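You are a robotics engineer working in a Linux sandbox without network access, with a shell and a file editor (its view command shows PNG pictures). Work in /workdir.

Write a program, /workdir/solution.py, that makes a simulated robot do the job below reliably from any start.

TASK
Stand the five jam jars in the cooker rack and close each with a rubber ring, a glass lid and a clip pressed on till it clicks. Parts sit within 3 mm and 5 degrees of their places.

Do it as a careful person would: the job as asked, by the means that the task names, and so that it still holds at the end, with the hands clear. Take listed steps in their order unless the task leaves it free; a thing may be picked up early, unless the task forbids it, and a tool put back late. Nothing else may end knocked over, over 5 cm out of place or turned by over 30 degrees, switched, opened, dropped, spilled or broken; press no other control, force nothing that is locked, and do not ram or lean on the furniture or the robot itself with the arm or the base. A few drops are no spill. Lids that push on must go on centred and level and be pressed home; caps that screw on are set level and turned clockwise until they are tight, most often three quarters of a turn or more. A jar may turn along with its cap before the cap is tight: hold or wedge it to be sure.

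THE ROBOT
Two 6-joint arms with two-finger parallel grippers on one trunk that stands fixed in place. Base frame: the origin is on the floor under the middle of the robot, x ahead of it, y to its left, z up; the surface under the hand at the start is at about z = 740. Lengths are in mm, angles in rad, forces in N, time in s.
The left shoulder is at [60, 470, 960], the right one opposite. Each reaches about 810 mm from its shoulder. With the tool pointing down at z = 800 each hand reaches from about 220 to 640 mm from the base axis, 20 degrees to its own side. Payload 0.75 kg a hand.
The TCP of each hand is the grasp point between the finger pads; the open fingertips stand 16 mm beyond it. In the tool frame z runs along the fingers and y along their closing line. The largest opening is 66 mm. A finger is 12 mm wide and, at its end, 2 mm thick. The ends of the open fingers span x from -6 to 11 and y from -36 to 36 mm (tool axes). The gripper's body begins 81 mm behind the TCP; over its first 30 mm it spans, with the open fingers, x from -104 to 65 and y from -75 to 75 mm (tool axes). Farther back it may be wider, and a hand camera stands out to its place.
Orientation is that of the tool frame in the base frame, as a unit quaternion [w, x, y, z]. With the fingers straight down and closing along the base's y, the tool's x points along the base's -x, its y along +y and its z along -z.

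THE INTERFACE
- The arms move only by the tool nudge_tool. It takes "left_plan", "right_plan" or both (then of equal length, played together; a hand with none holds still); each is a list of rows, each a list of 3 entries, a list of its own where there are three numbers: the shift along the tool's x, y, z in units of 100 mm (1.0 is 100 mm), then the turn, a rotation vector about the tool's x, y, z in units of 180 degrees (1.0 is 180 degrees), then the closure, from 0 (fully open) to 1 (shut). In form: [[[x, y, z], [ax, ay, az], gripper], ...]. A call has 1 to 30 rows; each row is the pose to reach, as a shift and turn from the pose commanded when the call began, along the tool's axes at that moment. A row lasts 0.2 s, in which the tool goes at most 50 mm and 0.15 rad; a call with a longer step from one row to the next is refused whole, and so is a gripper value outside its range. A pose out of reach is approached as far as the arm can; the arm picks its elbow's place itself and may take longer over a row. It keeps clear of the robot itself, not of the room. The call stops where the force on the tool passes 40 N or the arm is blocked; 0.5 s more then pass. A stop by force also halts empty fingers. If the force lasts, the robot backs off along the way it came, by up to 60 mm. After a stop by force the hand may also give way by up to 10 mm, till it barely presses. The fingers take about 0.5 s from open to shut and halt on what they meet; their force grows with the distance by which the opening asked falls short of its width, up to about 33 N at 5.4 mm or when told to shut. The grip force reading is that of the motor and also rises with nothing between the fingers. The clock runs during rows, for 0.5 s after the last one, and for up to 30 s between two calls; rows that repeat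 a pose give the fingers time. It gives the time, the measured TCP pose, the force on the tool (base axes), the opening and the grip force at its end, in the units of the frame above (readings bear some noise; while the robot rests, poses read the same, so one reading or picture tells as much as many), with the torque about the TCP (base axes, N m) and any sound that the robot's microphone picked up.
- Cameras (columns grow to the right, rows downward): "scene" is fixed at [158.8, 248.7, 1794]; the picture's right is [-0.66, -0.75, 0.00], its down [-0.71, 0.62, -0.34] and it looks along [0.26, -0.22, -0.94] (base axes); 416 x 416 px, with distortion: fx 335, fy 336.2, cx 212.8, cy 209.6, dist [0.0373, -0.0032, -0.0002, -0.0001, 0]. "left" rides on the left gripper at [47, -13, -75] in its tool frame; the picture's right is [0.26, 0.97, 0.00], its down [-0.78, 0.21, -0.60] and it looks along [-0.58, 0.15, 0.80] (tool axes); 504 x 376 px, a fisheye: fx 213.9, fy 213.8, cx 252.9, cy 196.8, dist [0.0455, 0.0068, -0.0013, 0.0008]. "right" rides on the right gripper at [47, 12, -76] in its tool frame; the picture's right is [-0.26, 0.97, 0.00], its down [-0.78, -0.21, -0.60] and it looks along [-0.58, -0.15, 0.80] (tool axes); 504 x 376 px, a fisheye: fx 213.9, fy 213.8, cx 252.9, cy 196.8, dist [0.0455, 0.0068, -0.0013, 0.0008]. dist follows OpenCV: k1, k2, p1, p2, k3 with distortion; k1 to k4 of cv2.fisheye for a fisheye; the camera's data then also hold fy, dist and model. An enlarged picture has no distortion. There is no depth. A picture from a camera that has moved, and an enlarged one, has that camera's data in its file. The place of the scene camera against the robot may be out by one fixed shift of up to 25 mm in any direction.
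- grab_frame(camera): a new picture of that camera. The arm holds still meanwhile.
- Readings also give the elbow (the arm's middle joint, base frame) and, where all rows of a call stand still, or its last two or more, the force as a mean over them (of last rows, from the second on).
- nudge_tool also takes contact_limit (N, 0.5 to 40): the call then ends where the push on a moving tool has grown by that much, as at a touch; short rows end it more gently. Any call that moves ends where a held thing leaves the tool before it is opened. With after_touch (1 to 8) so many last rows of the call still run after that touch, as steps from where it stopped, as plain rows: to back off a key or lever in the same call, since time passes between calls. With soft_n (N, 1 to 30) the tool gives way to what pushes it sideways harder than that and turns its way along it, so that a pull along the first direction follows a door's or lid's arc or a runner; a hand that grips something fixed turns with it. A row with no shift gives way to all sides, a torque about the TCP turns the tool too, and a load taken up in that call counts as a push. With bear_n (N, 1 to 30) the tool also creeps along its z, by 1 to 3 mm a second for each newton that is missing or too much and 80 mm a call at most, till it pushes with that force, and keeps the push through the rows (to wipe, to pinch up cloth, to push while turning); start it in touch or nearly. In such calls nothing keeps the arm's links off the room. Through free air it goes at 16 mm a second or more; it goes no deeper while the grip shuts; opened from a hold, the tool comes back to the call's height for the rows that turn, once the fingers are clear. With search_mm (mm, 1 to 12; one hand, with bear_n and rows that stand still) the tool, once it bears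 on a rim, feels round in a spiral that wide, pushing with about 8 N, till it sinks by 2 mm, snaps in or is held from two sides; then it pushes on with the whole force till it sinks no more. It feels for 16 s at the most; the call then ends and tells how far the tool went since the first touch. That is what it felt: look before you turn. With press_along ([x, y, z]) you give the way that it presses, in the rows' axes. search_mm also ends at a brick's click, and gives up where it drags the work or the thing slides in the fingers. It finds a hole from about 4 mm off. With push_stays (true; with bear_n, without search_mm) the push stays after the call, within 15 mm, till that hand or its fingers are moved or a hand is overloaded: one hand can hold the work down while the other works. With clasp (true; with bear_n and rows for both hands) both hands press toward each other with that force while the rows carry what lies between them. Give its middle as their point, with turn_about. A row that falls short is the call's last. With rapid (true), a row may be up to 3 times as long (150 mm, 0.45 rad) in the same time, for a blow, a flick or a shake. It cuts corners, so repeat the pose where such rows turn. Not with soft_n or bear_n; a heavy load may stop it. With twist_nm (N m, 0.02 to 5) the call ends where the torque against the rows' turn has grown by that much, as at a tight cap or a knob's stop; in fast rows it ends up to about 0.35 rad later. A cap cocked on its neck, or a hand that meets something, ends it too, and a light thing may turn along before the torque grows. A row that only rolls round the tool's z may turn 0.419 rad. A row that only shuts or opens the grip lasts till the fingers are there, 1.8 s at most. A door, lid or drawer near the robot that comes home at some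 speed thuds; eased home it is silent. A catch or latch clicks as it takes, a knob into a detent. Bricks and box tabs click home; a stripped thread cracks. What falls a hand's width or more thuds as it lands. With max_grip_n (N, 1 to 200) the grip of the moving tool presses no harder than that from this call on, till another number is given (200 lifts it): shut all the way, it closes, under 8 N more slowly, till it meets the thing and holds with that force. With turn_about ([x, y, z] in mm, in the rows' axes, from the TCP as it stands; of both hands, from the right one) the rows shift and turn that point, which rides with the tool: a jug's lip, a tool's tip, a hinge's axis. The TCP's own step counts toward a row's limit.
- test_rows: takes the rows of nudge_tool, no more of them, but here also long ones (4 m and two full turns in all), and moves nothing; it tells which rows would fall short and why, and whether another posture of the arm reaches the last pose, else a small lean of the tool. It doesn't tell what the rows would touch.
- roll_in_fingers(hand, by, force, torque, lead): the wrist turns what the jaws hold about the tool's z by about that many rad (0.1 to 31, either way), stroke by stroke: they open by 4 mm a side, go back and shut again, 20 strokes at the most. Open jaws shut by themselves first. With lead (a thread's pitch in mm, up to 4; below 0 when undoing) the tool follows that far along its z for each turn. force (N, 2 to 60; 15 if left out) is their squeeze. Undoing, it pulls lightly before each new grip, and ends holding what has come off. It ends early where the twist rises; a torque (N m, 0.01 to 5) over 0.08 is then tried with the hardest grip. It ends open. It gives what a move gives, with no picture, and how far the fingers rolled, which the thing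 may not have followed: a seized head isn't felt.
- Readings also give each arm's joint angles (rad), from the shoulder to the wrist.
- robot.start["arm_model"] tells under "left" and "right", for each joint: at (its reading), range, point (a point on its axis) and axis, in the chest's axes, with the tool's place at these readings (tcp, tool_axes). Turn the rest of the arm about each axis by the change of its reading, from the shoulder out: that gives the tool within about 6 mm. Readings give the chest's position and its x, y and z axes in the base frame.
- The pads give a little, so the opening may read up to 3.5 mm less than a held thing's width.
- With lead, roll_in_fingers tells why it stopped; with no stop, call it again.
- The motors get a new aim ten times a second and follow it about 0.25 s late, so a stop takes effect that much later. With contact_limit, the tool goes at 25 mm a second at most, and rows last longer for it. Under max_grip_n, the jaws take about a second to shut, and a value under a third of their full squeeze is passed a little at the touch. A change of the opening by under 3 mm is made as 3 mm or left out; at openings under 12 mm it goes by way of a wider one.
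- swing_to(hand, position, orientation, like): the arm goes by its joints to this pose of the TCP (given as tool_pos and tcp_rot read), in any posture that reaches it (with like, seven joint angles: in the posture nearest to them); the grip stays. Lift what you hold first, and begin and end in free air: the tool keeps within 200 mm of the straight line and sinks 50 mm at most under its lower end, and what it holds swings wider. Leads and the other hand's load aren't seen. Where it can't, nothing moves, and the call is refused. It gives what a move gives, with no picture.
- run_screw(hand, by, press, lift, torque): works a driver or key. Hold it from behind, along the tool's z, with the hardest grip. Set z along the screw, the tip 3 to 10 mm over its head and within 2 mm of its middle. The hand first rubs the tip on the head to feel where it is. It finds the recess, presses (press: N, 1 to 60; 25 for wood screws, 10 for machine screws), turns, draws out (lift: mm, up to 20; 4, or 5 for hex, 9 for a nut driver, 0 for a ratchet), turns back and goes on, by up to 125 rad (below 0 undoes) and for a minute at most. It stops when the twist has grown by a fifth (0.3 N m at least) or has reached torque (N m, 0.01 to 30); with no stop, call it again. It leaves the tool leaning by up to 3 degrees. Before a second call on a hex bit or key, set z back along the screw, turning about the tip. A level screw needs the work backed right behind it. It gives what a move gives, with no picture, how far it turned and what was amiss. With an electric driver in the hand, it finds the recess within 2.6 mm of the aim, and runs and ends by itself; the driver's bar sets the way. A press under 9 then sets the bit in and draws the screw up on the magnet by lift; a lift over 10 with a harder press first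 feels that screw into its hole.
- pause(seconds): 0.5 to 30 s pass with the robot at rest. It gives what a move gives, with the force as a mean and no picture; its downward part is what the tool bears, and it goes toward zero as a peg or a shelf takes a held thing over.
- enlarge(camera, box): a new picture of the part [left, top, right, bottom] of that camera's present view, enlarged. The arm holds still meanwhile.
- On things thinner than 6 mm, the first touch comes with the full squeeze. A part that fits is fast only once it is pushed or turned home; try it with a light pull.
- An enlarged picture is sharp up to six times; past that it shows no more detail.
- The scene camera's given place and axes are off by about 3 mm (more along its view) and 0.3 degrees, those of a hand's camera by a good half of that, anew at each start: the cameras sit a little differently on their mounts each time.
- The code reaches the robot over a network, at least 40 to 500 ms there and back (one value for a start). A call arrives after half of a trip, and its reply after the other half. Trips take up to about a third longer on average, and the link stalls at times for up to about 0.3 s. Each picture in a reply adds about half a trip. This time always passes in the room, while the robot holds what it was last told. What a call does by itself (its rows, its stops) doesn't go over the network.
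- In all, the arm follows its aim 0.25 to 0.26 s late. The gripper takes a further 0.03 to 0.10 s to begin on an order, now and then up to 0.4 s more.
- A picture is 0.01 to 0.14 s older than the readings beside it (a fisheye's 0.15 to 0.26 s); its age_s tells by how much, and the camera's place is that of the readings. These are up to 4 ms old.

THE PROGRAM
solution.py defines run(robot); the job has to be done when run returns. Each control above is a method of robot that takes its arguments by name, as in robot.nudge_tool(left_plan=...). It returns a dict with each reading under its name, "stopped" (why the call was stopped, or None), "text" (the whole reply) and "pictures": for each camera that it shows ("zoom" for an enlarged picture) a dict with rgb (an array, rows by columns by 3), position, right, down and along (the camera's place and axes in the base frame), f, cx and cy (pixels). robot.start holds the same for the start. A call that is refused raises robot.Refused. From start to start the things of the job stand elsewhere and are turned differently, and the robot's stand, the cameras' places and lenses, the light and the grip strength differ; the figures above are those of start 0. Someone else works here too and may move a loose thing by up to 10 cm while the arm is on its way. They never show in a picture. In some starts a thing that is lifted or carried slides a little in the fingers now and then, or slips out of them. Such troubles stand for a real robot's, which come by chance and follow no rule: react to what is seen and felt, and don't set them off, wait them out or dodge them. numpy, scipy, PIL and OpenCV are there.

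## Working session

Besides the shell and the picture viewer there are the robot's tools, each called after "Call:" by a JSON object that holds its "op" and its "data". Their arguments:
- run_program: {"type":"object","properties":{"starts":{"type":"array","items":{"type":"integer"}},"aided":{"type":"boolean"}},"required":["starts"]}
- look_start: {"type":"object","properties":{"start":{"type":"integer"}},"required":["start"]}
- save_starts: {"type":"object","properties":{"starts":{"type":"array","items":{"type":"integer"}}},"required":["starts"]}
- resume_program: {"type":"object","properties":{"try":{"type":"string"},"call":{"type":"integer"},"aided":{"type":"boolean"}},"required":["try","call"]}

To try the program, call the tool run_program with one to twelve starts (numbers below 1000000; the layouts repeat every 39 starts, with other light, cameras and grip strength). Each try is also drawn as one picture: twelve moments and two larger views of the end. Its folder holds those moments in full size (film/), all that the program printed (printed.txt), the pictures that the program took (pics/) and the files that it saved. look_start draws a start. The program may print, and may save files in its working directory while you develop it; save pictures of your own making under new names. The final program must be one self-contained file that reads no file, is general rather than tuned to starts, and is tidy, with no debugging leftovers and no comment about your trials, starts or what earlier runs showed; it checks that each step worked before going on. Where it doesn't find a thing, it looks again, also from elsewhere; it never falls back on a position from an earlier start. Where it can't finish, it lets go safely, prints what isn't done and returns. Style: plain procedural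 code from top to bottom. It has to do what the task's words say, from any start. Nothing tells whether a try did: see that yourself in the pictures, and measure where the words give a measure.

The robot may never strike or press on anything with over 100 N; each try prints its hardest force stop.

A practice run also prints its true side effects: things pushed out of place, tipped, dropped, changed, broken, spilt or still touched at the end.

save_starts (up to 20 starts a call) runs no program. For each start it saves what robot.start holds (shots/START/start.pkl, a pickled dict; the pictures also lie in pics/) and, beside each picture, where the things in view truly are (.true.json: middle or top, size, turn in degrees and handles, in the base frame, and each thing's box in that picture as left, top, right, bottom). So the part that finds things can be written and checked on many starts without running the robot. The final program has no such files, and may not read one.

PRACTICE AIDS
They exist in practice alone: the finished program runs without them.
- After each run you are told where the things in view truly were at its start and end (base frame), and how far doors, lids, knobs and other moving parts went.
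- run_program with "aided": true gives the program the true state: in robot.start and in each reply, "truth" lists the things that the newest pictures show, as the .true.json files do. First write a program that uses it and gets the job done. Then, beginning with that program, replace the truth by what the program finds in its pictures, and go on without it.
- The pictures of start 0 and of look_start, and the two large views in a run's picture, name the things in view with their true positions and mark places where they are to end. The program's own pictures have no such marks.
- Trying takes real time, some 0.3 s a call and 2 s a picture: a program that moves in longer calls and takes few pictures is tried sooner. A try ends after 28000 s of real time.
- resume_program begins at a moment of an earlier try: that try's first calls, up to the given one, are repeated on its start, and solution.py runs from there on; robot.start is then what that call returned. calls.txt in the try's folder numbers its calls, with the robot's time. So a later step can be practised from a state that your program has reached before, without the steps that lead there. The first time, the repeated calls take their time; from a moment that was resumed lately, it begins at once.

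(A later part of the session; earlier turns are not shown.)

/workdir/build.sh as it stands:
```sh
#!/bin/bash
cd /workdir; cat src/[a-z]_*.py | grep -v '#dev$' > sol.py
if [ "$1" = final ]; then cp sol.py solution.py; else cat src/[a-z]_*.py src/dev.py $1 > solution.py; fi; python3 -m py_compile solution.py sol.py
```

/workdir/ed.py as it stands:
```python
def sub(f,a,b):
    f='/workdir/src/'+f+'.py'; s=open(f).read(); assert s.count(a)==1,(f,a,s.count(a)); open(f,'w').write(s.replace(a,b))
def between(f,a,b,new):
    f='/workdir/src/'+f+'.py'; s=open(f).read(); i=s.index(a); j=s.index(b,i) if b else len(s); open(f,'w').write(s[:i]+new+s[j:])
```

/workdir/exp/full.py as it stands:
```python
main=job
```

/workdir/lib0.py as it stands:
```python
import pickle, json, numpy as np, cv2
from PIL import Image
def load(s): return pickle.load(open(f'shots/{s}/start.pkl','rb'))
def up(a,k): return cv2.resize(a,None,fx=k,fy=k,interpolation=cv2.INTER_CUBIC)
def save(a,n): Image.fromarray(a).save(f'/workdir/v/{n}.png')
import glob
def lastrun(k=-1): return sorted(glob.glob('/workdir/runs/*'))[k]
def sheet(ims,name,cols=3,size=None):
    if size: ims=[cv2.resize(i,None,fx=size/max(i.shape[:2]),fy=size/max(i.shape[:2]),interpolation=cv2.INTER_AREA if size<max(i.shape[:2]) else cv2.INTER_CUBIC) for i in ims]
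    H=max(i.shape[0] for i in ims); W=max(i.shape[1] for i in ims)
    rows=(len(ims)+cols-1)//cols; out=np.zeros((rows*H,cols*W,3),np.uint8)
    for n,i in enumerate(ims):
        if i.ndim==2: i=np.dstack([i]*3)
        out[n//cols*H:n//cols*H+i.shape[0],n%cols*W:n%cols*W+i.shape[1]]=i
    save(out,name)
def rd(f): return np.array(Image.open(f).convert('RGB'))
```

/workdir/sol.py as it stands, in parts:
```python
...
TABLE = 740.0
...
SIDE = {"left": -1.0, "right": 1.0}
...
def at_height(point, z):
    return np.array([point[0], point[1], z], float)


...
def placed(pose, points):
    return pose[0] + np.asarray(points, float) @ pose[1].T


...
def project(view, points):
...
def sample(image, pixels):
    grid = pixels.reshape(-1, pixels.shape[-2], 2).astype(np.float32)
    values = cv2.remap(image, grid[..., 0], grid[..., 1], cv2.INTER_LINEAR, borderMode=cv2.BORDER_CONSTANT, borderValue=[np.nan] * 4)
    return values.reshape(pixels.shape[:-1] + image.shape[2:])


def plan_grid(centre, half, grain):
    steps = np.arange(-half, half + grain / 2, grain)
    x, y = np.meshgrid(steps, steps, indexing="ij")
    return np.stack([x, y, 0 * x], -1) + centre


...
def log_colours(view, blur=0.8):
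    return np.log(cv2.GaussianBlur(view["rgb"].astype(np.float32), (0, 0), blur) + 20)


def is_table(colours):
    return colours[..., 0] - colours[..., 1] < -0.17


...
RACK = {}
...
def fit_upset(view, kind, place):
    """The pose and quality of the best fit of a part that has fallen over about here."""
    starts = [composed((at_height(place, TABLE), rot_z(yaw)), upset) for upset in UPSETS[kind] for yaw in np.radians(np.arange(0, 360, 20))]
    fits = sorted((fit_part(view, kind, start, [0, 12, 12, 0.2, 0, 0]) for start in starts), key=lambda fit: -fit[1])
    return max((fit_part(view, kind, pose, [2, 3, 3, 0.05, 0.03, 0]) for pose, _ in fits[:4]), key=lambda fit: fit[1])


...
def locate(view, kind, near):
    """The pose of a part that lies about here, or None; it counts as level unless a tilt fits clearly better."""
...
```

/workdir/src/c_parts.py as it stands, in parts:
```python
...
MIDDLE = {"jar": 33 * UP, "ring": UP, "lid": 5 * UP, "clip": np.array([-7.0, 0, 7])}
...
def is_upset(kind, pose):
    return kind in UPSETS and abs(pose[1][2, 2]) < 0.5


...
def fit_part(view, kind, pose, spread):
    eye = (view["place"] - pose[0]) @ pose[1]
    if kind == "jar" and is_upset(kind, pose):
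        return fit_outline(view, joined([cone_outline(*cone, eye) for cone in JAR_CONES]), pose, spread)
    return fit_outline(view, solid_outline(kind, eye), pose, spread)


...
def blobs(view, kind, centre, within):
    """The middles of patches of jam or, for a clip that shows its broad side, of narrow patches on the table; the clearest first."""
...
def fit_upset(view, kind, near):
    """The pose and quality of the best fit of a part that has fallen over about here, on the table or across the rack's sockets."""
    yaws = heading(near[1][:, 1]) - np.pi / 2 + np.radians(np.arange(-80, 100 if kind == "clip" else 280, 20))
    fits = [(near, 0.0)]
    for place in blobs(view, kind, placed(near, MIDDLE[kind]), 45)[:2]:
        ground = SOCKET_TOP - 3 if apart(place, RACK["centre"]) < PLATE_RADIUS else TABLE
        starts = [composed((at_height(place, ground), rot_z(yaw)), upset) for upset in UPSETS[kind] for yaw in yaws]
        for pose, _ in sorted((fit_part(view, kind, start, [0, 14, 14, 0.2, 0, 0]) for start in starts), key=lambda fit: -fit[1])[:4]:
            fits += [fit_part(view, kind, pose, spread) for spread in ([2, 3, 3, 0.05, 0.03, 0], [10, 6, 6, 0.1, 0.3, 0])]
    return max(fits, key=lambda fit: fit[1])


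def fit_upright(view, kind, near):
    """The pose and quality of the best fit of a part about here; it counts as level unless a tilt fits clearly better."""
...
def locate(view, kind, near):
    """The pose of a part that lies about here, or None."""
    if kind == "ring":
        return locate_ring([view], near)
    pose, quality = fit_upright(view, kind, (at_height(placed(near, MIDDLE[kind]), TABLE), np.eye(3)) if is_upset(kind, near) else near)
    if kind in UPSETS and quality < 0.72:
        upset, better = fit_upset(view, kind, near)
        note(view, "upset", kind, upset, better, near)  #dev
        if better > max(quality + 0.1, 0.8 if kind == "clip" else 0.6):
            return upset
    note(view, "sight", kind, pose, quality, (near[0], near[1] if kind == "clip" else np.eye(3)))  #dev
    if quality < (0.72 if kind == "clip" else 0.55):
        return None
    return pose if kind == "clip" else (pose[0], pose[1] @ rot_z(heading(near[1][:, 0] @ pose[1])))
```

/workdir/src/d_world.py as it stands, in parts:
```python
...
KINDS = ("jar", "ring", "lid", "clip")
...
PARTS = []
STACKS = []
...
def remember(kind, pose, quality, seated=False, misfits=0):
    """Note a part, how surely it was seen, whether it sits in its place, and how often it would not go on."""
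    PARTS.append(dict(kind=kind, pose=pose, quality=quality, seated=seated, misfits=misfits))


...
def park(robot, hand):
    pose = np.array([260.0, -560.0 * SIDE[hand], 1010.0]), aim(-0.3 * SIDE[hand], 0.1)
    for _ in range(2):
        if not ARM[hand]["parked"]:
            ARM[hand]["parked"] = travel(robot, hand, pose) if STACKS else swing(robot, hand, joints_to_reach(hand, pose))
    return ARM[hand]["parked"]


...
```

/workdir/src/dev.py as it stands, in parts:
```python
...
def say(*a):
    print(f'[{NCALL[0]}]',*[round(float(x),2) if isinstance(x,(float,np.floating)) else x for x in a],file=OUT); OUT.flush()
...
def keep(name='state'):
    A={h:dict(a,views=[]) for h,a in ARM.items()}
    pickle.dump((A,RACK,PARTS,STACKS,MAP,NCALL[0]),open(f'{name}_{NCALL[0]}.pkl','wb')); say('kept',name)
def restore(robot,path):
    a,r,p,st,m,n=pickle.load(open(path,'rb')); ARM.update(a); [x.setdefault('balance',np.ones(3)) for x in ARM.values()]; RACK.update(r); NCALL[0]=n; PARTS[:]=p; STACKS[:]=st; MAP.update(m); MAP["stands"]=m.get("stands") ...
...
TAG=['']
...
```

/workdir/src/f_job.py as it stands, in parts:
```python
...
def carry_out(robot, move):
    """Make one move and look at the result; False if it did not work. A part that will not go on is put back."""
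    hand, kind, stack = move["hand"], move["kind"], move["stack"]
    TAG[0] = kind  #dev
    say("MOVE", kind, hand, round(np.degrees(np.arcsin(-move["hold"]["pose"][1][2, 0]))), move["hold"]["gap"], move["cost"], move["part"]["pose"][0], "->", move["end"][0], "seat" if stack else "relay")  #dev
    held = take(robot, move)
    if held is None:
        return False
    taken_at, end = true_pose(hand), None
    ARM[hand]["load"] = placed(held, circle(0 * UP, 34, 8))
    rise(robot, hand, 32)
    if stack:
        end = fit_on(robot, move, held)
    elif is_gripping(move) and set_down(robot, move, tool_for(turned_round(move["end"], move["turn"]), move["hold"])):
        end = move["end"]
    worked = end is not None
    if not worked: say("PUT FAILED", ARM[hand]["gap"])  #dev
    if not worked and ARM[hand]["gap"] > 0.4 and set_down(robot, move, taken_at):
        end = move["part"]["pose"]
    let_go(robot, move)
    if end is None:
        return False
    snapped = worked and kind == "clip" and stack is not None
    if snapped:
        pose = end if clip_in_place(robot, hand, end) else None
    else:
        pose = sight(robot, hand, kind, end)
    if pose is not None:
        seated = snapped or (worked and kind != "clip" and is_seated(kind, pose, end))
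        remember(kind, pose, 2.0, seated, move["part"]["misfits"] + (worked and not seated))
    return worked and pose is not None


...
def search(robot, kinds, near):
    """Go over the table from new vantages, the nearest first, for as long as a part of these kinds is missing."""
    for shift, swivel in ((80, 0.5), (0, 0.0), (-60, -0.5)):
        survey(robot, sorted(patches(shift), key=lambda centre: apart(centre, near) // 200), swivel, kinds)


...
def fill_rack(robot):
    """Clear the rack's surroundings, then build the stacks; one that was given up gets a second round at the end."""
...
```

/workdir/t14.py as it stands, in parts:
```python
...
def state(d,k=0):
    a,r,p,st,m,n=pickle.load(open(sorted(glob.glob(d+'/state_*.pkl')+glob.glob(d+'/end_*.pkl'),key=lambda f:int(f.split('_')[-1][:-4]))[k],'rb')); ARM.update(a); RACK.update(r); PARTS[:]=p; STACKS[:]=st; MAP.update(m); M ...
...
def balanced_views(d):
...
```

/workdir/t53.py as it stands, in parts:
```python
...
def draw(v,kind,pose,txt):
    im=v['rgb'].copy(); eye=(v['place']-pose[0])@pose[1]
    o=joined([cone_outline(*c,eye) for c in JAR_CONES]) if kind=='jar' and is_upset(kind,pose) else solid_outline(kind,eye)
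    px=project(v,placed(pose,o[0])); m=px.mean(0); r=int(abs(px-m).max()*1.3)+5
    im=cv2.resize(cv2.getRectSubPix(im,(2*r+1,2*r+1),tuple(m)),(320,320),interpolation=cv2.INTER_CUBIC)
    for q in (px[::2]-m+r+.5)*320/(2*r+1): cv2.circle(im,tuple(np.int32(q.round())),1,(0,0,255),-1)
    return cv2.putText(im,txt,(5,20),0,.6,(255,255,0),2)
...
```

```bash
cd /workdir && python3 - <<'E'
from ed import *
sub('c_parts','''    pose, quality = fit_upright(view, kind, (at_height(placed(near, MIDDLE[kind]), TABLE), np.eye(3)) if is_upset(kind, near) else near)
''','''    pose, quality = fit_upright(view, kind, near if near[1][2, 2] > 0.87 else (at_height(placed(near, MIDDLE[kind]), TABLE), np.eye(3)))
''')
sub('c_parts','''        for pose, _ in sorted((fit_part(view, kind, start, [0, 14, 14, 0.2, 0, 0]) for start in starts), key=lambda fit: -fit[1])[:4]:
            fits += [fit_part(view, kind, pose, spread) for spread in ([2, 3, 3, 0.05, 0.03, 0], [10, 6, 6, 0.1, 0.3, 0])]
    return max(fits, key=lambda fit: fit[1])
''','''        for pose, _ in sorted((fit_part(view, kind, start, [0, 14, 14, 0.2, 0, 0]) for start in starts), key=lambda fit: -fit[1])[:4]:
            tilted, quality = fit_part(view, kind, pose, [10, 6, 6, 0.1, 0.3, 0])
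            fits += [fit_part(view, kind, pose, [2, 3, 3, 0.05, 0.03, 0]), (tilted, quality - 0.05)]
    return max(fits, key=lambda fit: fit[1])
''')
sub('f_job','''        remember(kind, pose, 2.0, seated, move["part"]["misfits"] + (worked and not seated))
''','''        if worked:
            part["misfits"] = part["misfits"] + (not seated) if stack else 0
        remember(kind, pose, 2.0, seated, part["misfits"])
''')
sub('f_job','''    hand, kind, stack = move["hand"], move["kind"], move["stack"]
    TAG[0] = kind  #dev''','''    hand, kind, part, stack = move["hand"], move["kind"], move["part"], move["stack"]
    TAG[0] = kind  #dev''')
sub('f_job','''        end = move["part"]["pose"]
''','''        end = part["pose"]
''')
E
./build.sh exp/full.py; head -60 runs/029_start43/out.txt | cut -c1-170; grep -n "" runs/029_start42/out.txt | tail -50 | cut -c1-170; ls runs/029_start42; cat t42.py | head -40
```

```text
[39] calibrated left 10
[72] calibrated right 10
[138] missing [0, 0, 0, 0] {'centre': array([412.1, -44.6, 748. ]), 'yaw': np.float64(-1.6406094968746698)}
[138] kept state
[138] kept state
[138] MOVE jar left 32 66 1.34 [657.1 303.2 740. ] -> [ 430.5 -118.3  748. ] seat
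[144]   sight jar 0.85 [ 0.5  0.3 -0.1] deg [0. 0. 0.]
[152] grip jar 55.0 miss [0.9 0.1 0.8] F [0.  0.1 2.8] 12.49
[160]   held jar 0.85 [-0.   0.3  0.1] deg [ 0.4 -0.1  0. ]
[160]   under socket 0.62 [-0.7 -0.7  0. ] deg [0. 0. 0.]
[165] down True miss [ 0.1 -0.7  1.7] F [ 0.6 -0.1 -0.2] 55.0
[168]   sight jar 0.88 [ 1.2 -2.4  2.3] deg [ -0.  -0. -90.]
[168] MOVE jar left 32 66 0.74 [378.8 145.9 740. ] -> [487.9 -49.9 748. ] seat
[173]   sight jar 0.83 [-0.7 -1.1 -0.4] deg [0. 0. 0.]
[179] grip jar 54.8 miss [-0.2  0.   0.1] F [-0.5  0.3  1.8] 12.94
[187]   held jar 0.83 [ 0.3 -0.5 -2. ] deg [-0.5 -0.1  0.2]
[187]   under socket 0.61 [-0.6 -0.5  0. ] deg [0. 0. 0.]
[193] down True miss [ 0.9 -0.9  1.2] F [-1.   0.4  1.3] 54.8
[196]   sight jar 0.8 [ 1.1 -1.3  0.1] deg [0. 0. 0.]
[196] MOVE jar left 20 66 0.17 [542.1 305.3 740. ] -> [347.6 -84.8 748. ] seat
[201]   sight jar 0.78 [-0.2  0.  -0.1] deg [0. 0. 0.]
[208] grip jar 54.8 miss [ 1.2 -0.5 -0. ] F [-0.3 -0.2  2.8] 12.41
[211] STOP stopped (left hand): the held thing left the tool; the commanded pose is now the measured one
[211] TEXT heard: thud
[211] PUT FAILED 0.0
[220] rack seen [-0.1  0.4  0. ] 0.05
[220] MOVE jar left 20 66 0.23 [455.8 298.9 740. ] -> [347.6 -84.8 748. ] seat
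[226]   sight jar 0.8 [ 0.3 -0.3 -0.2] deg [0. 0. 0.]
[232] grip jar 54.8 miss [ 0.6  0.5 -0. ] F [ 0.5 -0.9  4.2] 12.58
[240]   held jar 0.87 [-0.9  1.3  0.2] deg [0.5 0.3 0.7]
[240]   under socket 0.76 [-0.3  0.1  0. ] deg [0. 0. 0.]
[248] down True miss [ 1.3 -0.3  1.8] F [ 1.   0.2 -0.7] 54.8
[251]   sight jar 0.81 [ 1.6 -0.7 -0.1] deg [0. 0. 0.]
[251] MOVE jar left 20 66 0.56 [670.1 204.6 740. ] -> [440.5  25.9 748. ] seat
[256]   sight jar 0.56 [ 23.1 -15.1   1.5] deg [0. 0. 0.]
[262] rack seen [-0.2  0.4  0. ] -0.01
[262] MOVE jar left 32 66 3.26 [693.2 189.4 741.5] -> [440.5  25.9 748. ] seat
[268]   sight jar 0.8 [16.7 -7.5 -0.9] deg [0. 0. 0.]
[274] rack seen [0.1 0.5 0. ] -0.08
[274] MOVE jar left 32 66 1.39 [709.7 182.5 740. ] -> [440.5  25.9 748. ] seat
[280]   sight jar 0.77 [ 0.9 -1.2  0.2] deg [0. 0. 0.]
[286] grip jar 54.8 miss [ 1.3 -0.6 -1. ] F [ 1.4 -0.5  3.3] 12.32
[294]   held jar 0.85 [ 1.  -0.2 -0.5] deg [-0.   0.4  0.3]
[294]   under socket 0.69 [-0.3  0.4  0. ] deg [0. 0. 0.]
[300] down True miss [1.1 0.3 1.8] F [ 0.4 -0.7  2.5] 54.8
[303]   sight jar 0.79 [1.6 0.7 0.3] deg [ 0.  0. 15.]
[303] MOVE jar left 32 66 1.52 [709.9 181.9 740.6] -> [353.8   4.3 748. ] seat
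[308]   sight jar 0.12 [-0.1 -5.3  3.2] deg [10.7 -8.1 -0.5]
[317] rack seen [-0.2  0.1  0. ] 0.07
[317]   sight jar 0.77 [-1.3 -3.9 -3.2] deg [14.9 -4.1  0.4]
[351] MOVE jar right 32 66 1.46 [544.3  -3.6 740. ] -> [353.8   4.3 748. ] seat
[355]   sight jar 0.29 [ 0.2 -2.2  1.1] deg [0. 0. 0.]
[362] rack seen [-0.1 -0.1  0. ] 0.17
[362]   sight jar 0.78 [-0.9 -3.4 -2.9] deg [15.5 -4.5  0.5]
[375] MOVE jar right 32 66 1.37 [542.7  -7.8 740. ] -> [353.8   4.3 748. ] seat
[379]   sight jar 0.52 [-18.   11.1  -0.4] deg [0. 0. 0.]
[386] rack seen [-0.1  0.2  0. ] -0.0
[386]   sight jar 0.78 [-1.6 -4.  -2.2] deg [14.7 -3.5  0.4]
[399] MOVE jar right 32 66 1.59 [542.3  -6.4 740. ] -> [353.8   4.3 748. ] seat
[403]   sight jar 0.53 [-16.5   9.5  -0.4] deg [0. 0. 0.]
179:[727]   sight lid 0.89 [ 1.1  0.6 -0.2] deg [0. 0. 0.]
180:[732] grip lid 54.7 miss [ 1.  -0.2 -1. ] F [-2.  -1.8  2.2] 12.44
181:[740]   held lid 0.7 [-0.9  0.6 -0.1] deg [0.4 0.2 0.3]
182:[740]   under ring 0.94 [-0.  -0.2  0.2] deg [0. 0. 0.]
183:[744] down True miss [ 0.1 -0.3  0.9] F [-2.5 -4.5  3.7] 54.7
184:[747]   sight lid 0.94 [-0.4 -0.5  0.4] deg [0. 0. 0.]
185:[747] kept state
186:[747] MOVE clip left -40 66 2.33 [414.6 515.  740. ] -> [620.2  83.8 821.4] seat
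187:[754]   sight clip 0.95 [-0.9  0.7  0.7] deg [ 0.   0.  -0.1]
188:[760] grip clip 61.2 miss [-0.1  1.2 -0.5] F [-4.7 -0.   2.3] 12.89
189:[768]   held clip 0.75 [ 0.6  1.2 -1.3] deg [-0.3 -0.9  0.1]
190:[768]   under lid 0.68 [0.2 0.  0.1] deg [0. 0. 0.]
191:[777] down True miss [ 0.7 -0.6  3.2] F [-6.2  5.3  5.5] 61.2
192:[784] press 30 F [-5.6  3.7 26.8] moved [-0.5  1.2 -1.9] 0.49 ['heard: snap']
193:[788]   left clip 0.89 [-0.8  0.8  0.5] deg [ 0.2 -0.3  1.1]
194:[788] MOVE clip left -40 66 0.95 [327.6 419.9 740. ] -> [583.1 162.9 821.4] seat
195:[795]   sight clip 0.91 [0.3 0.3 1. ] deg [0.  0.  0.3]
196:[801] grip clip 61.2 miss [ 1.1 -0.1 -0.3] F [-3.2 -0.3  2.3] 12.57
197:[809]   held clip 0.87 [-0.8 -0.2 -1.2] deg [-2.2  0.1  0.1]
198:[809]   under lid 0.93 [0.5 0.9 0.7] deg [0. 0. 0.]
199:[815] down True miss [ 0.5 -0.2  2.6] F [-1.4  0.6  2.3] 61.2
200:[823] press 34 F [-7.3  2.8 27.3] moved [-1.1  0.3 -1.9] 0.6 ['heard: snap']
201:[827]   left clip 0.89 [-0.5  0.4  0.6] deg [-1.1 -0.  -0. ]
202:[827] MOVE clip left -40 66 2.81 [415.8 341.5 740. ] -> [549.2  31.2 821.4] seat
203:[834]   sight clip 0.96 [-0.1  0.   1.2] deg [0.  0.  0.3]
204:[840] grip clip 61.2 miss [ 0.7 -0.4 -0.3] F [-5.8  2.6  2.2] 12.58
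205:[848]   held clip 0.81 [ 0.3 -0.1  0.5] deg [-0.1 -0.1 -0. ]
206:[848]   under lid 0.88 [-0.   0.5  0.5] deg [0. 0. 0.]
207:[855] down True miss [0.5 0.5 2.2] F [-4.5  6.1  3.2] 61.2
208:[863] press 34 F [-2.3 -0.1 27.6] moved [ 0.3 -0.4 -1.5] 0.45 ['heard: snap']
209:[867]   left clip 0.86 [ 0.2 -0.2  0.4] deg [ 0.2 -0.7  0.4]
210:[867] MOVE clip left -40 66 2.01 [345.7 144.  740. ] -> [491.2 159.  821.4] seat
211:[874]   sight clip 0.97 [-0.3  0.9  0.6] deg [ 0.   0.  -0.4]
212:[881] grip clip 61.2 miss [ 1.3 -0.5  0.6] F [-2.   2.7  2.5] 13.4
213:[889]   held clip 0.89 [-0.1  0.1 -2.5] deg [-2.1  0.7 -0.4]
214:[889]   under lid 0.9 [0.5 0.7 0.6] deg [0. 0. 0.]
215:[897] down True miss [-0.4 -0.6  2.8] F [-3.3  1.7  4.2] 61.2
216:[902] press 22 F [-1.7  1.4 19.9] moved [ 0.8  0.7 -1.8] 0.35 ['heard: snap']
217:[906]   left clip 0.9 [0.1 0.5 0.7] deg [-0.6  0.1 -0. ]
218:[906] MOVE clip left 48 17 9.17 [763.1 520.6 740. ] -> [330. 280. 740.] relay
219:[913]   sight clip 0.94 [-0.1 -0.  -0.3] deg [0.  0.  0.2]
220:[919] grip clip 1.1 miss [1.1 0.3 0.2] F [-4.8 -0.2  2.1] 13.29
221:[921] STOP stopped in row 4 (left hand): the held thing left the tool; the commanded pose is now the measured one
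222:[921] PUT FAILED 0.0
223:[930] rack seen [ 0.4 -0.2  0. ] 0.32
224:[1126] NO MOVE clip []
225:[1126] NO MOVE clip []
226:[1128] kept end
227:[1128] real 1956.33 cpu 212.46
228:[1128] DONE [4, 4, 4, 3, 4]
calls.txt
end_1128.pkl
film
film.png
log.pkl
out.txt
pics
printed.txt
solution.py
state_132.pkl
state_273.pkl
state_604.pkl
state_747.pkl
views.pkl
import pickle,time
from sol import *
np.set_printoptions(precision=1,suppress=True,linewidth=200)
S=pickle.load(open('sights_ring.pkl','rb')); R=[]
for i,v in enumerate(S):
    v['fingers']=v['fingers'].astype(np.float32); t=time.time()
    p=locate(v,'ring',v['near']); t=time.time()-t
    if p is None: print(v['run'],v['call'],'NONE',round(v['quality'],2)); continue
    d=p[0]-v['pose'][0]; tl=[np.degrees(np.arccos(x[1][2,2].clip(-1,1))) for x in (p,v['pose'])]
    if np.linalg.norm(d)>.7 or abs(tl[0]-tl[1])>.5: print(v['run'],v['call'],round(v['quality'],2),d,np.array(tl),p[0],round(t,1))
```

```bash
cd /workdir && cat > t55.py <<'E'
from t53 import *
np.set_printoptions(precision=1,suppress=True,linewidth=200)
ims=[]
for d,kind,p,calls in (('029_start43','jar',(549,16),(220,355,379,403,477,1007,1022,1082)),('029_start42','clip',(775,505),(927,933,936,939))):
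    state('runs/'+d,0); V={v['call']:v for v in balanced_views('runs/'+d)}
    for c in calls:
        v=V[c]; t=time.time(); v['fingers']=np.float32(v['fingers'])
        near=(np.array([*p,740.]),np.eye(3))
        up,qu=fit_upright(v,kind,near); us,q=fit_upset(v,kind,near); pose=locate(v,kind,near)
        print(c,round(qu,2),round(q,2),placed(us,MIDDLE[kind]).round(1),(us[1][:,2]*100).round(),us[1][2,0].round(2),round(time.time()-t,1),None if pose is None else is_upset(kind,pose)); ims.append(draw(v,kind,us,'%d %.2f'%(c,q)))
sheet(ims,'a',4)
E
OMP_NUM_THREADS=1 timeout 500 python3 t55.py &
cat > t56.py <<'E'
import pickle,time,sys
from sol import *
from t14 import state
np.set_printoptions(precision=1,suppress=True,linewidth=200)
state('runs/029_start43'); RACK['centre']=np.array([0,0,748.])
for kind in ('jar','clip'):
    S=pickle.load(open(f'sights_{kind}.pkl','rb')); S=sorted(S,key=lambda v:v['quality'])[:14]
    for v in S:
        v['fingers']=v['fingers'].astype(np.float32); t=time.time()
        if v['near'][0][2]>746: RACK['centre']=v['near'][0]
        else: RACK['centre']=np.array([0,0,748.])
        up,qu=fit_upright(v,kind,v['near']); us,q=fit_upset(v,kind,v['near'])
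        print(kind,v['run'],v['call'],round(v['quality'],2),round(qu,2),round(q,2),v['near'][0],round(time.time()-t,1),flush=True)
E
OMP_NUM_THREADS=1 timeout 500 python3 t56.py > o1.txt; wait; cat o1.txt
```

```text
220 0.86 0.84 [549.7  13.2 765.4] [ 46. -88.   9.] -1.0 3.1 False
355 0.0 0.82 [551.   13.  765.4] [ 46. -88.  11.] -0.99 6.6 True
379 0.4 0.83 [550.   14.1 764.5] [ 47. -88.  10.] -0.99 5.8 True
403 0.4 0.83 [551.   13.3 765. ] [ 47. -88.  10.] -0.99 6.1 True
477 0.36 0.63 [549.7  13.8 765.9] [ 47. -87.  11.] -0.99 8.1 True
1007 0.43 0.78 [551.1  12.9 765.4] [ 46. -88.  11.] -0.99 7.1 True
1022 0.55 0.78 [549.9  13.7 765.8] [ 47. -88.  11.] -0.99 7.5 True
1082 0.53 0.77 [549.7  12.8 765.1] [ 47. -87.  12.] -0.99 6.7 True
927 0.0 0.0 [768. 505. 747.] [  0.   0. 100.] 0.0 0.6 None
933 0.0 0.0 [768. 505. 747.] [  0.   0. 100.] 0.0 0.6 None
936 0.18 0.0 [768. 505. 747.] [  0.   0. 100.] 0.0 0.4 None
939 0.0 0.0 [768. 505. 747.] [  0.   0. 100.] 0.0 0.6 None
jar 027_start15 193 0.63 0.63 0.59 [625.5 163.  740. ] 3.3
jar 027_start15 246 0.67 0.67 0.59 [464.9 458.2 740. ] 2.9
jar 027_start16 229 0.7 0.7 0.61 [497.9 244.5 740. ] 3.1
jar 027_start12 258 0.71 0.71 0.54 [758.7 302.6 740. ] 3.0
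jar 026_start5 193 0.71 0.71 0.51 [550.3 310.1 740. ] 3.0
jar 027_start16 256 0.72 0.72 0.55 [705. 303. 740.] 3.1
jar 027_start12 227 0.72 0.72 0.54 [558.9 343.2 740. ] 2.8
jar 027_start15 268 0.72 0.73 0.62 [429.   34.2 748. ] 3.3
jar 027_start12 199 0.73 0.73 0.63 [668.3 292.7 740. ] 2.9
jar 027_start4 285 0.73 0.73 0.61 [446.8  25.8 748. ] 2.8
jar 026_start7 192 0.73 0.73 0.51 [571.8  63.1 748. ] 2.8
jar 026_start2 247 0.74 0.74 0.6 [535.5 115.9 748. ] 2.8
jar 026_start7 197 0.74 0.74 0.57 [487.6 497.5 740. ] 3.1
jar 026_start4 273 0.74 0.74 0.62 [446.4  26.1 748. ] 3.0
clip 027_start17 738 0.0 0.0 0.0 [296.6 117.8 740. ] 0.6
clip 027_start17 1023 0.26 0.96 0.64 [204.1  48.7 740. ] 3.9
clip 027_start17 991 0.27 0.89 0.59 [204.   48.9 740. ] 3.0
clip 027_start17 1039 0.27 0.92 0.54 [204.  49. 740.] 3.2
clip 027_start17 983 0.29 0.94 0.59 [203.9  48.8 740. ] 3.2
clip 027_start17 975 0.3 0.93 0.56 [204.2  49.3 740. ] 3.1
clip 027_start17 1007 0.37 0.9 0.6 [203.9  48.9 740. ] 3.1
clip 027_start14 674 0.42 0.92 0.49 [245.7  99.3 740. ] 3.1
clip 027_start17 999 0.44 0.95 0.68 [203.9  48.8 740. ] 3.3
clip 027_start14 682 0.45 0.91 0.59 [245.7  98.9 740. ] 2.9
clip 027_start11 749 0.46 0.96 0.53 [242.8 271.4 740. ] 2.9
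clip 027_start17 1015 0.46 0.94 0.7 [204.   48.8 740. ] 3.0
clip 027_start14 698 0.47 0.93 0.54 [245.9  98.9 740. ] 2.9
clip 027_start14 690 0.51 0.93 0.47 [245.8  99.1 740. ] 3.2
```

```bash
cd /workdir && cat > t57.py <<'E'
from t53 import *
np.set_printoptions(precision=1,suppress=True,linewidth=200)
ims=[]
d='029_start43'; state('runs/'+d,0); V={v['call']:v for v in balanced_views('runs/'+d)}
v=V[220]; v['fingers']=np.float32(v['fingers']); near=(np.array([549,16,740.]),np.eye(3)); up,q=fit_upright(v,'jar',near); print(up,q); ims.append(draw(v,'jar',up,'')); ims.append(v['rgb'])
d='029_start42'; state('runs/'+d,0); V={v['call']:v for v in balanced_views('runs/'+d)}
for c in (927,933):
    v=V[c]; v['fingers']=np.float32(v['fingers']); print(blobs(v,'clip',np.array([775,505,740.]),170)); ims.append(v['rgb'])
    grid = plan_grid(np.array([775,505,764.]), 150, 2.0); colours = sample(log_colours(v), project(v, grid))
    ims.append(np.uint8(np.repeat((~is_table(colours))[...,None],3,2)*255))
sheet([cv2.resize(i,(400,400)) for i in ims],'a',3)
E
OMP_NUM_THREADS=1 timeout 500 python3 t57.py
```

```text
(array([526.8,   6. , 739.1]), array([[1., 0., 0.],
       [0., 1., 0.],
       [0., 0., 1.]])) 0.8611111111111112
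[[747. 437. 764.]
 [869. 433. 764.]]
[[755. 433. 764.]]
```

View /workdir/v/a.png

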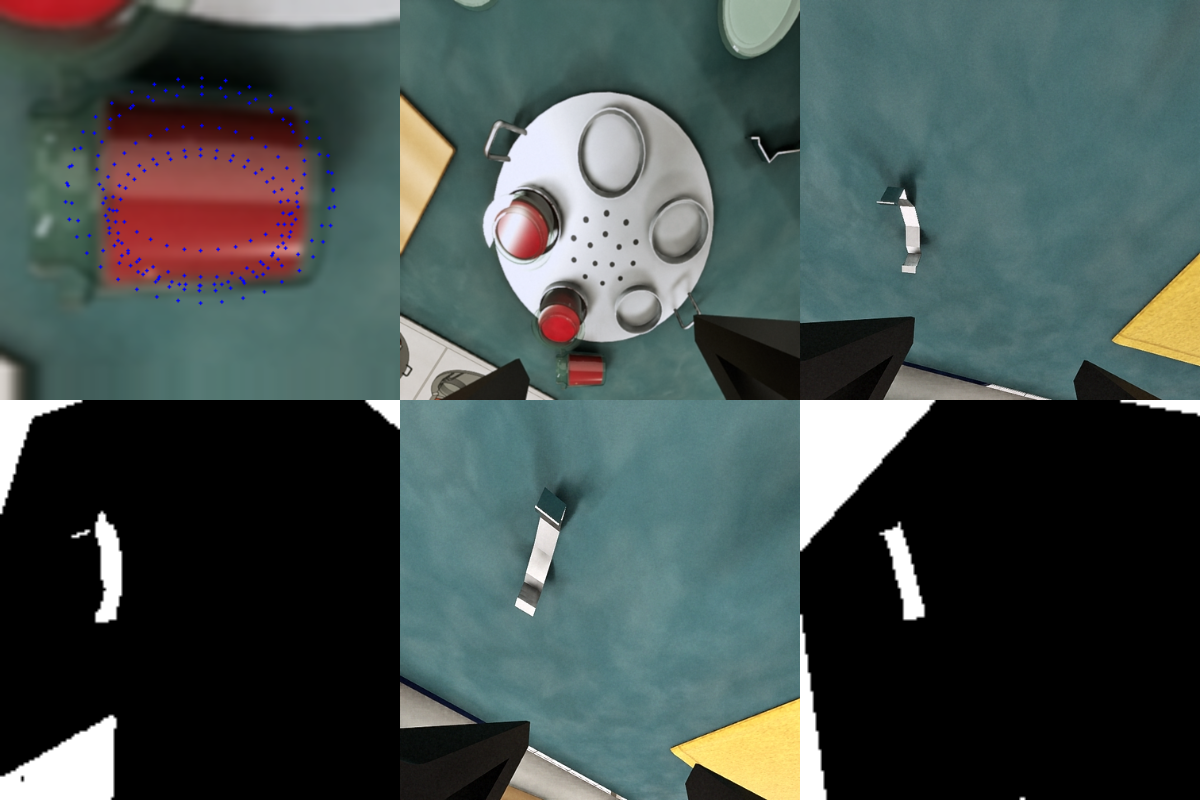

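```bash
cd /workdir && cat > exp/e10.py <<'E'
def main(robot):
    import glob
    for p in glob.glob('/workdir/runs/029_start4[23]/end_*.pkl'):
        a=pickle.load(open(p,'rb'))[0]
        if all(np.linalg.norm(a[h]['read'][0]-robot.start[h+'_tool_pos'])<1.0 for h in SIDE): break
    else: raise RuntimeError('no state')
    restore(robot,p); say('resumed',p); NCALL[0]=0; CAP[0]=450; PARTS[:]=[q for q in PARTS if q['kind']!='jar']
    for s in STACKS: s['tries']=0
    say([(q['kind'],q['pose'][0]) for q in PARTS],[s['done'] for s in STACKS])
    TAG[0]='again'
    search(robot,KINDS,np.array([750,435,740.]) if '42' in p else RACK['centre']); keep()
    fill_rack(robot); park(robot,'left'); park(robot,'right')
E
./build.sh exp/e10.py; python3 - <<'E'
import pickle
for d in ('029_start42/end_1128','029_start43/end_1123'):
    a,r,p,st,m,n=pickle.load(open(f'/workdir/runs/{d}.pkl','rb')); print({h:a[h]['read'][0] for h in a},[(q['kind'],q['pose'][0].round()) for q in p],[s['done'] for s in st])
E
tail -3 runs/029_start42/calls.txt runs/029_start43/calls.txt | cut -c1-200
```

```text
{'left': array([ 275.6,  543.4, 1006.9]), 'right': array([ 287.7, -568.7, 1011.2])} [] [4, 4, 4, 3, 4]
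{'left': array([ 238.2,  561.1, 1011. ]), 'right': array([ 302.6, -554.1, 1012.2])} [('jar', array([536.,  28., 740.])), ('lid', array([220., -50., 740.])), ('ring', array([ 495., -422.,  760.])), ('clip', array([264., 168., 740.]))] [4, 4, 0, 4, 4]tail: option used in invalid context -- 3
```

Call:
{"op": "resume_program", "data": {"try": "029_start42", "call": 1128, "aided": true}}

```text
start 42: the program ran to its end; ended at 2233 s after 201 calls; force stops 0; side effects: none; picture: runs/034_start42/film.png
truly, at the start (base frame, mm): cooker rack middle [556.0, 98.0, 761.0], turned -106.0 degrees; jam jar middle [786.0, 409.0, 773.0], turned -129.0 degrees; rubber ring middle [643.0, -162.0, 761.0], turned -70.0 degrees; glass lid middle [463.0, -112.0, 745.0], turned -94.0 degrees; jam jar middle [626.0, 313.0, 773.0], turned -119.0 degrees; rubber ring middle [644.0, -244.0, 761.0], turned -125.0 degrees; glass lid middle [445.0, -209.0, 745.0], turned -86.0 degrees; jam jar middle [517.0, 352.0, 773.0], turned -72.0 degrees; rubber ring middle [644.0, -333.0, 761.0], turned -85.0 degrees; glass lid middle [381.0, -349.0, 745.0], turned -156.0 degrees; jam jar middle [655.0, 420.0, 773.0], turned 164.0 degrees; rubber ring middle [565.0, -206.0, 761.0], turned -50.0 degrees; glass lid middle [361.0, 1.0, 745.0], turned -152.0 degrees; jam jar middle [325.0, 260.0, 773.0], turned 141.0 degrees; rubber ring middle [565.0, -289.0, 761.0], turned -105.0 degrees; glass lid middle [364.0, -161.0, 745.0], turned 100.0 degrees
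truly, at the end (base frame, mm): cooker rack middle [557.0, 98.0, 761.0], turned -106.0 degrees; jam jar middle [509.0, 155.0, 781.0], turned 176.0 degrees; rubber ring middle [652.0, -177.0, 760.0], turned -102.0 degrees; glass lid middle [509.0, 155.0, 815.0], turned -4.0 degrees; jam jar middle [562.0, 21.0, 781.0], turned -164.0 degrees; rubber ring middle [631.0, -235.0, 760.0], turned -113.0 degrees; glass lid middle [563.0, 22.0, 815.0], turned 19.0 degrees; jam jar middle [632.0, 76.0, 781.0], turned 168.0 degrees; rubber ring middle [648.0, -332.0, 763.0], turned -81.0 degrees; glass lid middle [487.0, 70.0, 815.0], turned -21.0 degrees; jam jar middle [601.0, 159.0, 781.0], turned 119.0 degrees; rubber ring middle [576.0, -200.0, 761.0], turned -51.0 degrees; glass lid middle [601.0, 159.0, 816.0], turned -134.0 degrees; jam jar middle [487.0, 70.0, 781.0], turned 66.0 degrees; rubber ring middle [599.0, 163.0, 809.0], turned -149.0 degrees; glass lid middle [632.0, 76.0, 815.0], turned 128.0 degrees
```

Call:
{"op": "resume_program", "data": {"try": "029_start43", "call": 1123, "aided": true}}

```text
start 43: the program ran to its end; ended at 1877 s after 207 calls; force stops 0; side effects: none; picture: runs/035_start43/film.png
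truly, at the start (base frame, mm): cooker rack middle [421.0, -34.0, 761.0], turned -91.0 degrees; jam jar middle [532.0, 322.0, 773.0], turned -83.0 degrees; rubber ring middle [547.0, -236.0, 761.0], turned -78.0 degrees; glass lid middle [337.0, -213.0, 745.0], turned -17.0 degrees; jam jar middle [377.0, 153.0, 773.0], turned 150.0 degrees; rubber ring middle [535.0, -318.0, 761.0], turned -133.0 degrees; glass lid middle [340.0, -374.0, 745.0], turned 145.0 degrees; jam jar middle [707.0, 208.0, 773.0], turned -93.0 degrees; rubber ring middle [522.0, -405.0, 761.0], turned -93.0 degrees; glass lid middle [244.0, -325.0, 745.0], turned 100.0 degrees; jam jar middle [446.0, 311.0, 773.0], turned 64.0 degrees; rubber ring middle [463.0, -269.0, 761.0], turned -58.0 degrees; glass lid middle [231.0, -50.0, 745.0], turned -28.0 degrees; jam jar middle [648.0, 327.0, 773.0], turned -87.0 degrees; rubber ring middle [450.0, -350.0, 761.0], turned -113.0 degrees; glass lid middle [254.0, -176.0, 745.0], turned -9.0 degrees
truly, at the end (base frame, mm): cooker rack middle [422.0, -34.0, 761.0], turned -91.0 degrees; jam jar middle [361.0, 11.0, 781.0], turned -49.0 degrees; rubber ring middle [495.0, -37.0, 809.0], turned -85.0 degrees; glass lid middle [499.0, -37.0, 816.0], turned 73.0 degrees; jam jar middle [499.0, -37.0, 781.0], turned -6.0 degrees; rubber ring middle [445.0, 37.0, 809.0], turned -54.0 degrees; glass lid middle [448.0, 39.0, 816.0], turned -68.0 degrees; jam jar middle [448.0, 39.0, 781.0], turned -73.0 degrees; rubber ring middle [357.0, 11.0, 809.0], turned -87.0 degrees; glass lid middle [359.0, -78.0, 816.0], turned -80.0 degrees; jam jar middle [359.0, -78.0, 781.0], turned -42.0 degrees; rubber ring middle [355.0, -77.0, 809.0], turned -104.0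 degrees; glass lid middle [361.0, 11.0, 816.0], turned -132.0 degrees; jam jar middle [445.0, -107.0, 781.0], turned 165.0 degrees; rubber ring middle [448.0, -110.0, 809.0], turned 33.0 degrees; glass lid middle [446.0, -107.0, 816.0], turned -159.0 degrees
```

```bash
cd /workdir && cut -c1-190 runs/034_start42/out.txt; cut -c1-190 runs/035_start43/out.txt; ls runs/034_start42 runs/034_start42/film
```

```text
[1128] resumed /workdir/runs/029_start42/end_1128.pkl
[0] [] [4, 4, 4, 3, 4]
[4]   upset clip 0.22 [ 3.8  6.1 15.2] deg [ 43.   81.3 -43.7]
[4]   sight clip 0.0 [ 0.1 -0.4 -0. ] deg [0.  0.  0.3]
[5]   sight clip 0.9 [ -0.1 -12.7   0.6] deg [  0.    0.  -21.2]
[5] kept state
[5] MOVE clip left 48 17 6.7 [755.9 551.3 740.6] -> [410. 400. 740.] relay
[9]   sight clip 0.91 [ 1.   0.4 -1.8] deg [0.  0.  0.2]
[15] grip clip 1.1 miss [1.7 0.6 3.7] F [-5.5 -1.3  3.8] 12.26
[17] SWING REFUSED [ 0.1 -0.1  2.6 -1.1 -0.3  0.9]
[18] TEXT left hand out of reach, approached as far as the arm can: row 9 (row 9: the arm can't take that pose from this posture; short by 10.0 mm and 0.017 rad)
[20] TEXT left hand out of reach, approached as far as the arm can: row 14 (row 14: joint 4 at its end (1 is at the shoulder); short by 17.0 mm and 0.035 rad)
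[21] TEXT left hand out of reach, approached as far as the arm can: row 28 (row 28: joint 4 at its end (1 is at the shoulder); short by 7.0 mm and 0.035 rad)
[35]   upset clip 0.0 [0. 0. 0.] deg [0. 0. 0.]
[35]   sight clip 0.0 [-0.  0.  0.] deg [ 0.  0. -0.]
[39]   upset clip 0.18 [-0.9  7.9 14.3] deg [ 58.3  75.1 -58.8]
[39]   sight clip 0.03 [ 1.4 -0.7 -0.1] deg [ 0.   0.  -0.4]
[40]   upset clip 0.33 [ 4.  -5.3 27.6] deg [-77.7 -76.7 -63.9]
[40]   sight clip 0.01 [-0.9 -0.4 -0.2] deg [ 0.   0.  -0.7]
[43] rack seen [ 0.8 -0.2  0. ] 0.15
[53]   upset clip 0.29 [ 9.7  7.6 14.2] deg [ 43.8  81.2 -44.4]
[53]   sight clip 0.0 [-0.6  1.   0.1] deg [ 0.   0.  -0.6]
[57]   upset clip 0.91 [-4.2  9.4 12.5] deg [ 58.6  75.4 -58.7]
[57] MOVE clip left 29 32 0.05 [571.8 519.4 752.5] -> [477.5 367.2 756.5] relay
[61]   upset clip 0.66 [16.  -9.9 13.5] deg [174.   43.3  -0. ]
[61]   sight clip 0.04 [  3.7  -4.8 -11.5] deg [-58.5 -75.5  58.9]
[66]   upset clip 0.95 [-6.4  5.9 13.7] deg [ 58.6  75.2 -58.9]
[69] rack seen [ 0.9 -0.1  0. ] 0.02
[69] MOVE clip left 29 32 0.05 [571.4 519.4 753.7] -> [477.5 367.2 756.5] relay
[73]   upset clip 0.66 [16.3 -9.8 12.9] deg [174.5  41.8  -0. ]
[73]   sight clip 0.03 [  0.7  -5.1 -14.1] deg [-58.9 -74.8  58.4]
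[78]   upset clip 0.95 [-7.5  5.9 13. ] deg [ 58.6  75.3 -58.7]
[81] rack seen [0.7 0.  0. ] -0.07
[81] MOVE clip left 29 32 0.05 [571.9 519.2 753. ] -> [477.5 367.2 756.5] relay
[85]   upset clip 0.66 [15.4 -9.7 14.2] deg [173.3  42.1  -0.1]
[85]   sight clip 0.05 [  3.5  -4.7 -12.3] deg [-58.4 -75.5  58.9]
[90]   upset clip 0.92 [-6.1  6.  12.7] deg [ 58.6  75.4 -58.7]
[93] rack seen [0.9 0.1 0. ] 0.18
[93] MOVE clip left 29 32 0.05 [571.8 519.2 752.7] -> [477.5 367.2 756.5] relay
[97]   upset clip 0.66 [14.8 -9.9 14.2] deg [173.   41.6  -0.1]
[97]   sight clip 0.03 [  0.8  -5.6 -13. ] deg [-58.2 -75.9  59.3]
[102]   upset clip 0.92 [-6.1  5.9 13.4] deg [ 58.6  75.4 -58.7]
[105] rack seen [ 0.9 -0.1  0. ] 0.12
[105] MOVE clip left 29 32 0.05 [571.7 519.2 753.4] -> [477.5 367.2 756.5] relay
[109]   upset clip 0.66 [16.  -9.7 13.1] deg [174.2  40.7  -0. ]
[109]   sight clip 0.05 [  2.6  -4.8 -12.7] deg [-59.  -75.   58.2]
[114]   upset clip 0.94 [-8.   4.2 13.2] deg [ 58.6  75.  -59. ]
[117] rack seen [ 1.  -0.1  0. ] 0.11
[117] MOVE clip left 29 32 0.05 [571.6 519.4 753.2] -> [477.5 367.2 756.5] relay
[121]   upset clip 0.65 [15.9 -9.8 13.4] deg [174.6  41.3  -0. ]
[121]   sight clip 0.03 [  0.6  -5.4 -13.2] deg [-58.5 -75.1  59.2]
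[126]   upset clip 0.96 [-6.2  6.  13.3] deg [ 58.6  75.5 -58.6]
[129] rack seen [ 0.6 -0.3  0. ] 0.04
[129] MOVE clip left 29 32 0.05 [571.4 519.4 753.3] -> [477.5 367.2 756.5] relay
[133]   upset clip 0.9 [-0.9  0.   0.5] deg [-0.  -0.  -0.1]
[139] grip clip 1.9 miss [-0.9 -0.5 -1.5] F [-1.7 -0.5  3.3] 12.27
[141] SWING REFUSED [ 0.3  0.1  2.4 -0.1 -0.4  1. ]
[152]   sight clip 0.91 [-25.6  -9.9 -16. ] deg [ -9.6 -37.7  30.2]
[152] MOVE clip left -40 66 6.69 [451.9 357.3 740.5] -> [476.4  83.5 821.4] seat
[157]   sight clip 0.96 [0.1 0.5 0.3] deg [0.  0.  0.2]
[163] grip clip 61.2 miss [0.6 0.1 0.6] F [-7.3  1.5  2.1] 12.65
[171]   HELD WIDE clip 0.84 [ 3.4  1.  -3.5] deg [-4.8 17.4 -0.1]
[171]   under lid 0.75 [ 0.8  0.9 -0.1] deg [0. 0. 0.]
[171] SWING REFUSED [1.  0.1 1.8 0.2 0.2 0.5]
[173] SWING REFUSED [ 0.9  0.5  1.8  1.3 -0.7 -0.8]
[177]   held clip 0.84 [-0.1  0.   0.4] deg [-0.6 -1.3  0. ]
[177]   under lid 0.81 [1.3 2.3 0.2] deg [0. 0. 0.]
[183] down True miss [ 0.1 -1.4  2.7] F [-4.   4.1  4.8] 61.2
[190] press 30 F [-4.3  4.2 24.6] moved [ 0.5 -0.4 -2.1] 0.35 ['heard: snap']
[194]   left clip 0.8 [-2.5 -2.2  0.9] deg [ 0.  -0.8 -0.3]
[197] kept end
[197] real 1138.4 cpu 717.63
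[197] DONE [4, 4, 4, 4, 4]
[1123] resumed /workdir/runs/029_start43/end_1123.pkl
[0] [('lid', array([220.5, -50.3, 740. ])), ('ring', array([ 494.5, -422.5,  760. ])), ('clip', array([263.7, 167.8, 740. ]))] [4, 4, 0, 4, 4]
[4]   upset jar 0.73 [-14.9  22.9  22.2] deg [ 43.7  75.9 -51.7]
[4] kept state
[4] MOVE jar left -67 66 24.49 [535.1  42.9 762.2] -> [458.6 223.5 761.6] relay
[10]   upset jar 0.72 [-0.3 -1.   0.4] deg [ 0.8 -1.8  0.3]
[16] grip jar 54.8 miss [ 1.6 -2.6  4.3] F [-1.1  0.8  1.9] 14.49
[28]   upset jar 0.78 [4.4 0.6 1.2] deg [-2.2  0.6  0.3]
[28] MOVE jar left -33 66 0.02 [463.  224.1 762.8] -> [330. 400. 740.] relay
[35]   upset jar 0.92 [-0.2 -0.5 -0.4] deg [ 3.5 -2.7 -0.6]
[41] grip jar 54.8 miss [0.4 0.7 0.6] F [-2.4  1.6  2.9] 13.06
[43] SWING REFUSED [ 0.2  0.2  1.9  0.1  1.5 -0. ]
[53]   sight jar 0.99 [-0.7  0.3 -0.1] deg [0. 0. 0.]
[53] MOVE jar left 20 66 0.39 [329.3 400.3 739.9] -> [353.8   4.3 748. ] seat
[58]   sight jar 0.91 [ 0.  -0.4 -0.4] deg [  0.   0. 165.]
[64] grip jar 54.8 miss [ 0.4 -0.5 -0.2] F [0.7 0.1 2.9] 13.04
[72]   held jar 0.85 [-0.1 -0.3 -2.4] deg [-0.6 -0.2 -0.2]
[72]   under socket 0.72 [ 1.2 -0.3  0. ] deg [0. 0. 0.]
[79] down True miss [0.2 0.4 1.3] F [-1.3  1.9  3.1] 54.8
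[82]   sight jar 0.76 [ 0.9 -0.2 -0. ] deg [0. 0. 0.]
[82] MOVE ring right 8 32 0.69 [ 494.5 -422.5  760. ] -> [355.9   3.8 808. ] seat
[89]   sight ring 1.02 [ 0.5  0.7 -0.6] deg [0. 0. 0.]
[89]    cover 0.95 tilt 0.0
[95] grip ring 12.0 miss [-1.4  0.5 -0.5] F [-2.2  0.   1.8] 12.28
[101]   held ring 0.91 [-0.4 -0.5  0. ] deg [ 0.2 -0.4 -1.1]
[101]   under jar 0.69 [-0.6 -0.   0. ] deg [0. 0. 0.]
[106] down True miss [-0.4  0.  -1.5] F [ 0.3 -0.2  1.4] 12.0
[110]   sight ring 1.01 [-1.   0.3  0.1] deg [0. 0. 0.]
[110]    cover 0.97 tilt 0.0
[110] MOVE lid right 20 66 4.06 [220.5 -50.3 740. ] -> [354.3   4.2 810. ] seat
[117]   sight lid 0.81 [0.  0.  0.3] deg [0. 0. 0.]
[125] grip lid 54.4 miss [1.3 1.8 0.8] F [-1.  -2.3  2.8] 12.34
[131]   held lid 0.6 [ 1.9 -1.2 -0.2] deg [-0.2 -0.1 -1.1]
[131]   under ring 0.51 [ 0.4 -0.  -0. ] deg [0. 0. 0.]
[135] down True miss [-0.2  0.7  1. ] F [0.5 0.6 2.5] 54.4
[138]   sight lid 0.91 [-0.7  0.7  0.5] deg [  -0.   -0. -105.]
[138] MOVE clip left 20 17 4.96 [263.7 167.8 740. ] -> [330. 340. 740.] relay
[145]   sight clip 0.89 [-0.6  0.3  0.2] deg [ 0.   0.  -0.9]
[153] grip clip 1.6 miss [-0.5 -0.7 -0.1] F [-1.3  1.3  2.2] 12.91
[168]   sight clip 0.87 [ 0.5 -1.1  0.4] deg [0.  0.  1.7]
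[168] MOVE clip left -40 66 0.73 [330.5 338.9 740.4] -> [360.8   3.  821.4] seat
[173]   sight clip 0.95 [-0.5  0.3  0. ] deg [0.  0.  0.6]
[179] grip clip 61.2 miss [ 0.4 -0.1  0. ] F [-2.4  1.3  2.9] 12.76
[187]   held clip 0.77 [ 0.7  0.  -0.2] deg [-0.5 -0.2  0.9]
[187]   under lid 0.75 [ 0.1 -0.1  0.7] deg [0. 0. 0.]
[193] down True miss [ 0.1 -1.   2.1] F [-1.2  1.7  3.6] 61.2
[199] press 26 F [-1.2  1.9 21.2] moved [ 0.2 -0.2 -1.8] 0.54 ['heard: snap']
[203]   left clip 0.8 [-0.3 -1.1  0.9] deg [-0.  -0.9 -1. ]
[206] kept end
[206] real 334.6 cpu 35.56
[206] DONE [4, 4, 4, 4, 4]
runs/034_start42:
calls.txt
end_197.pkl
film
film.png
log.pkl
out.txt
pics
printed.txt
solution.py
state_5.pkl
views.pkl

runs/034_start42/film:
00_0s.png
01_49s.png
02_130s.png
03_209s.png
04_326s.png
05_497s.png
06_757s.png
07_934s.png
08_1152s.png
09_1421s.png
10_1944s.png
11_2233s.png
```

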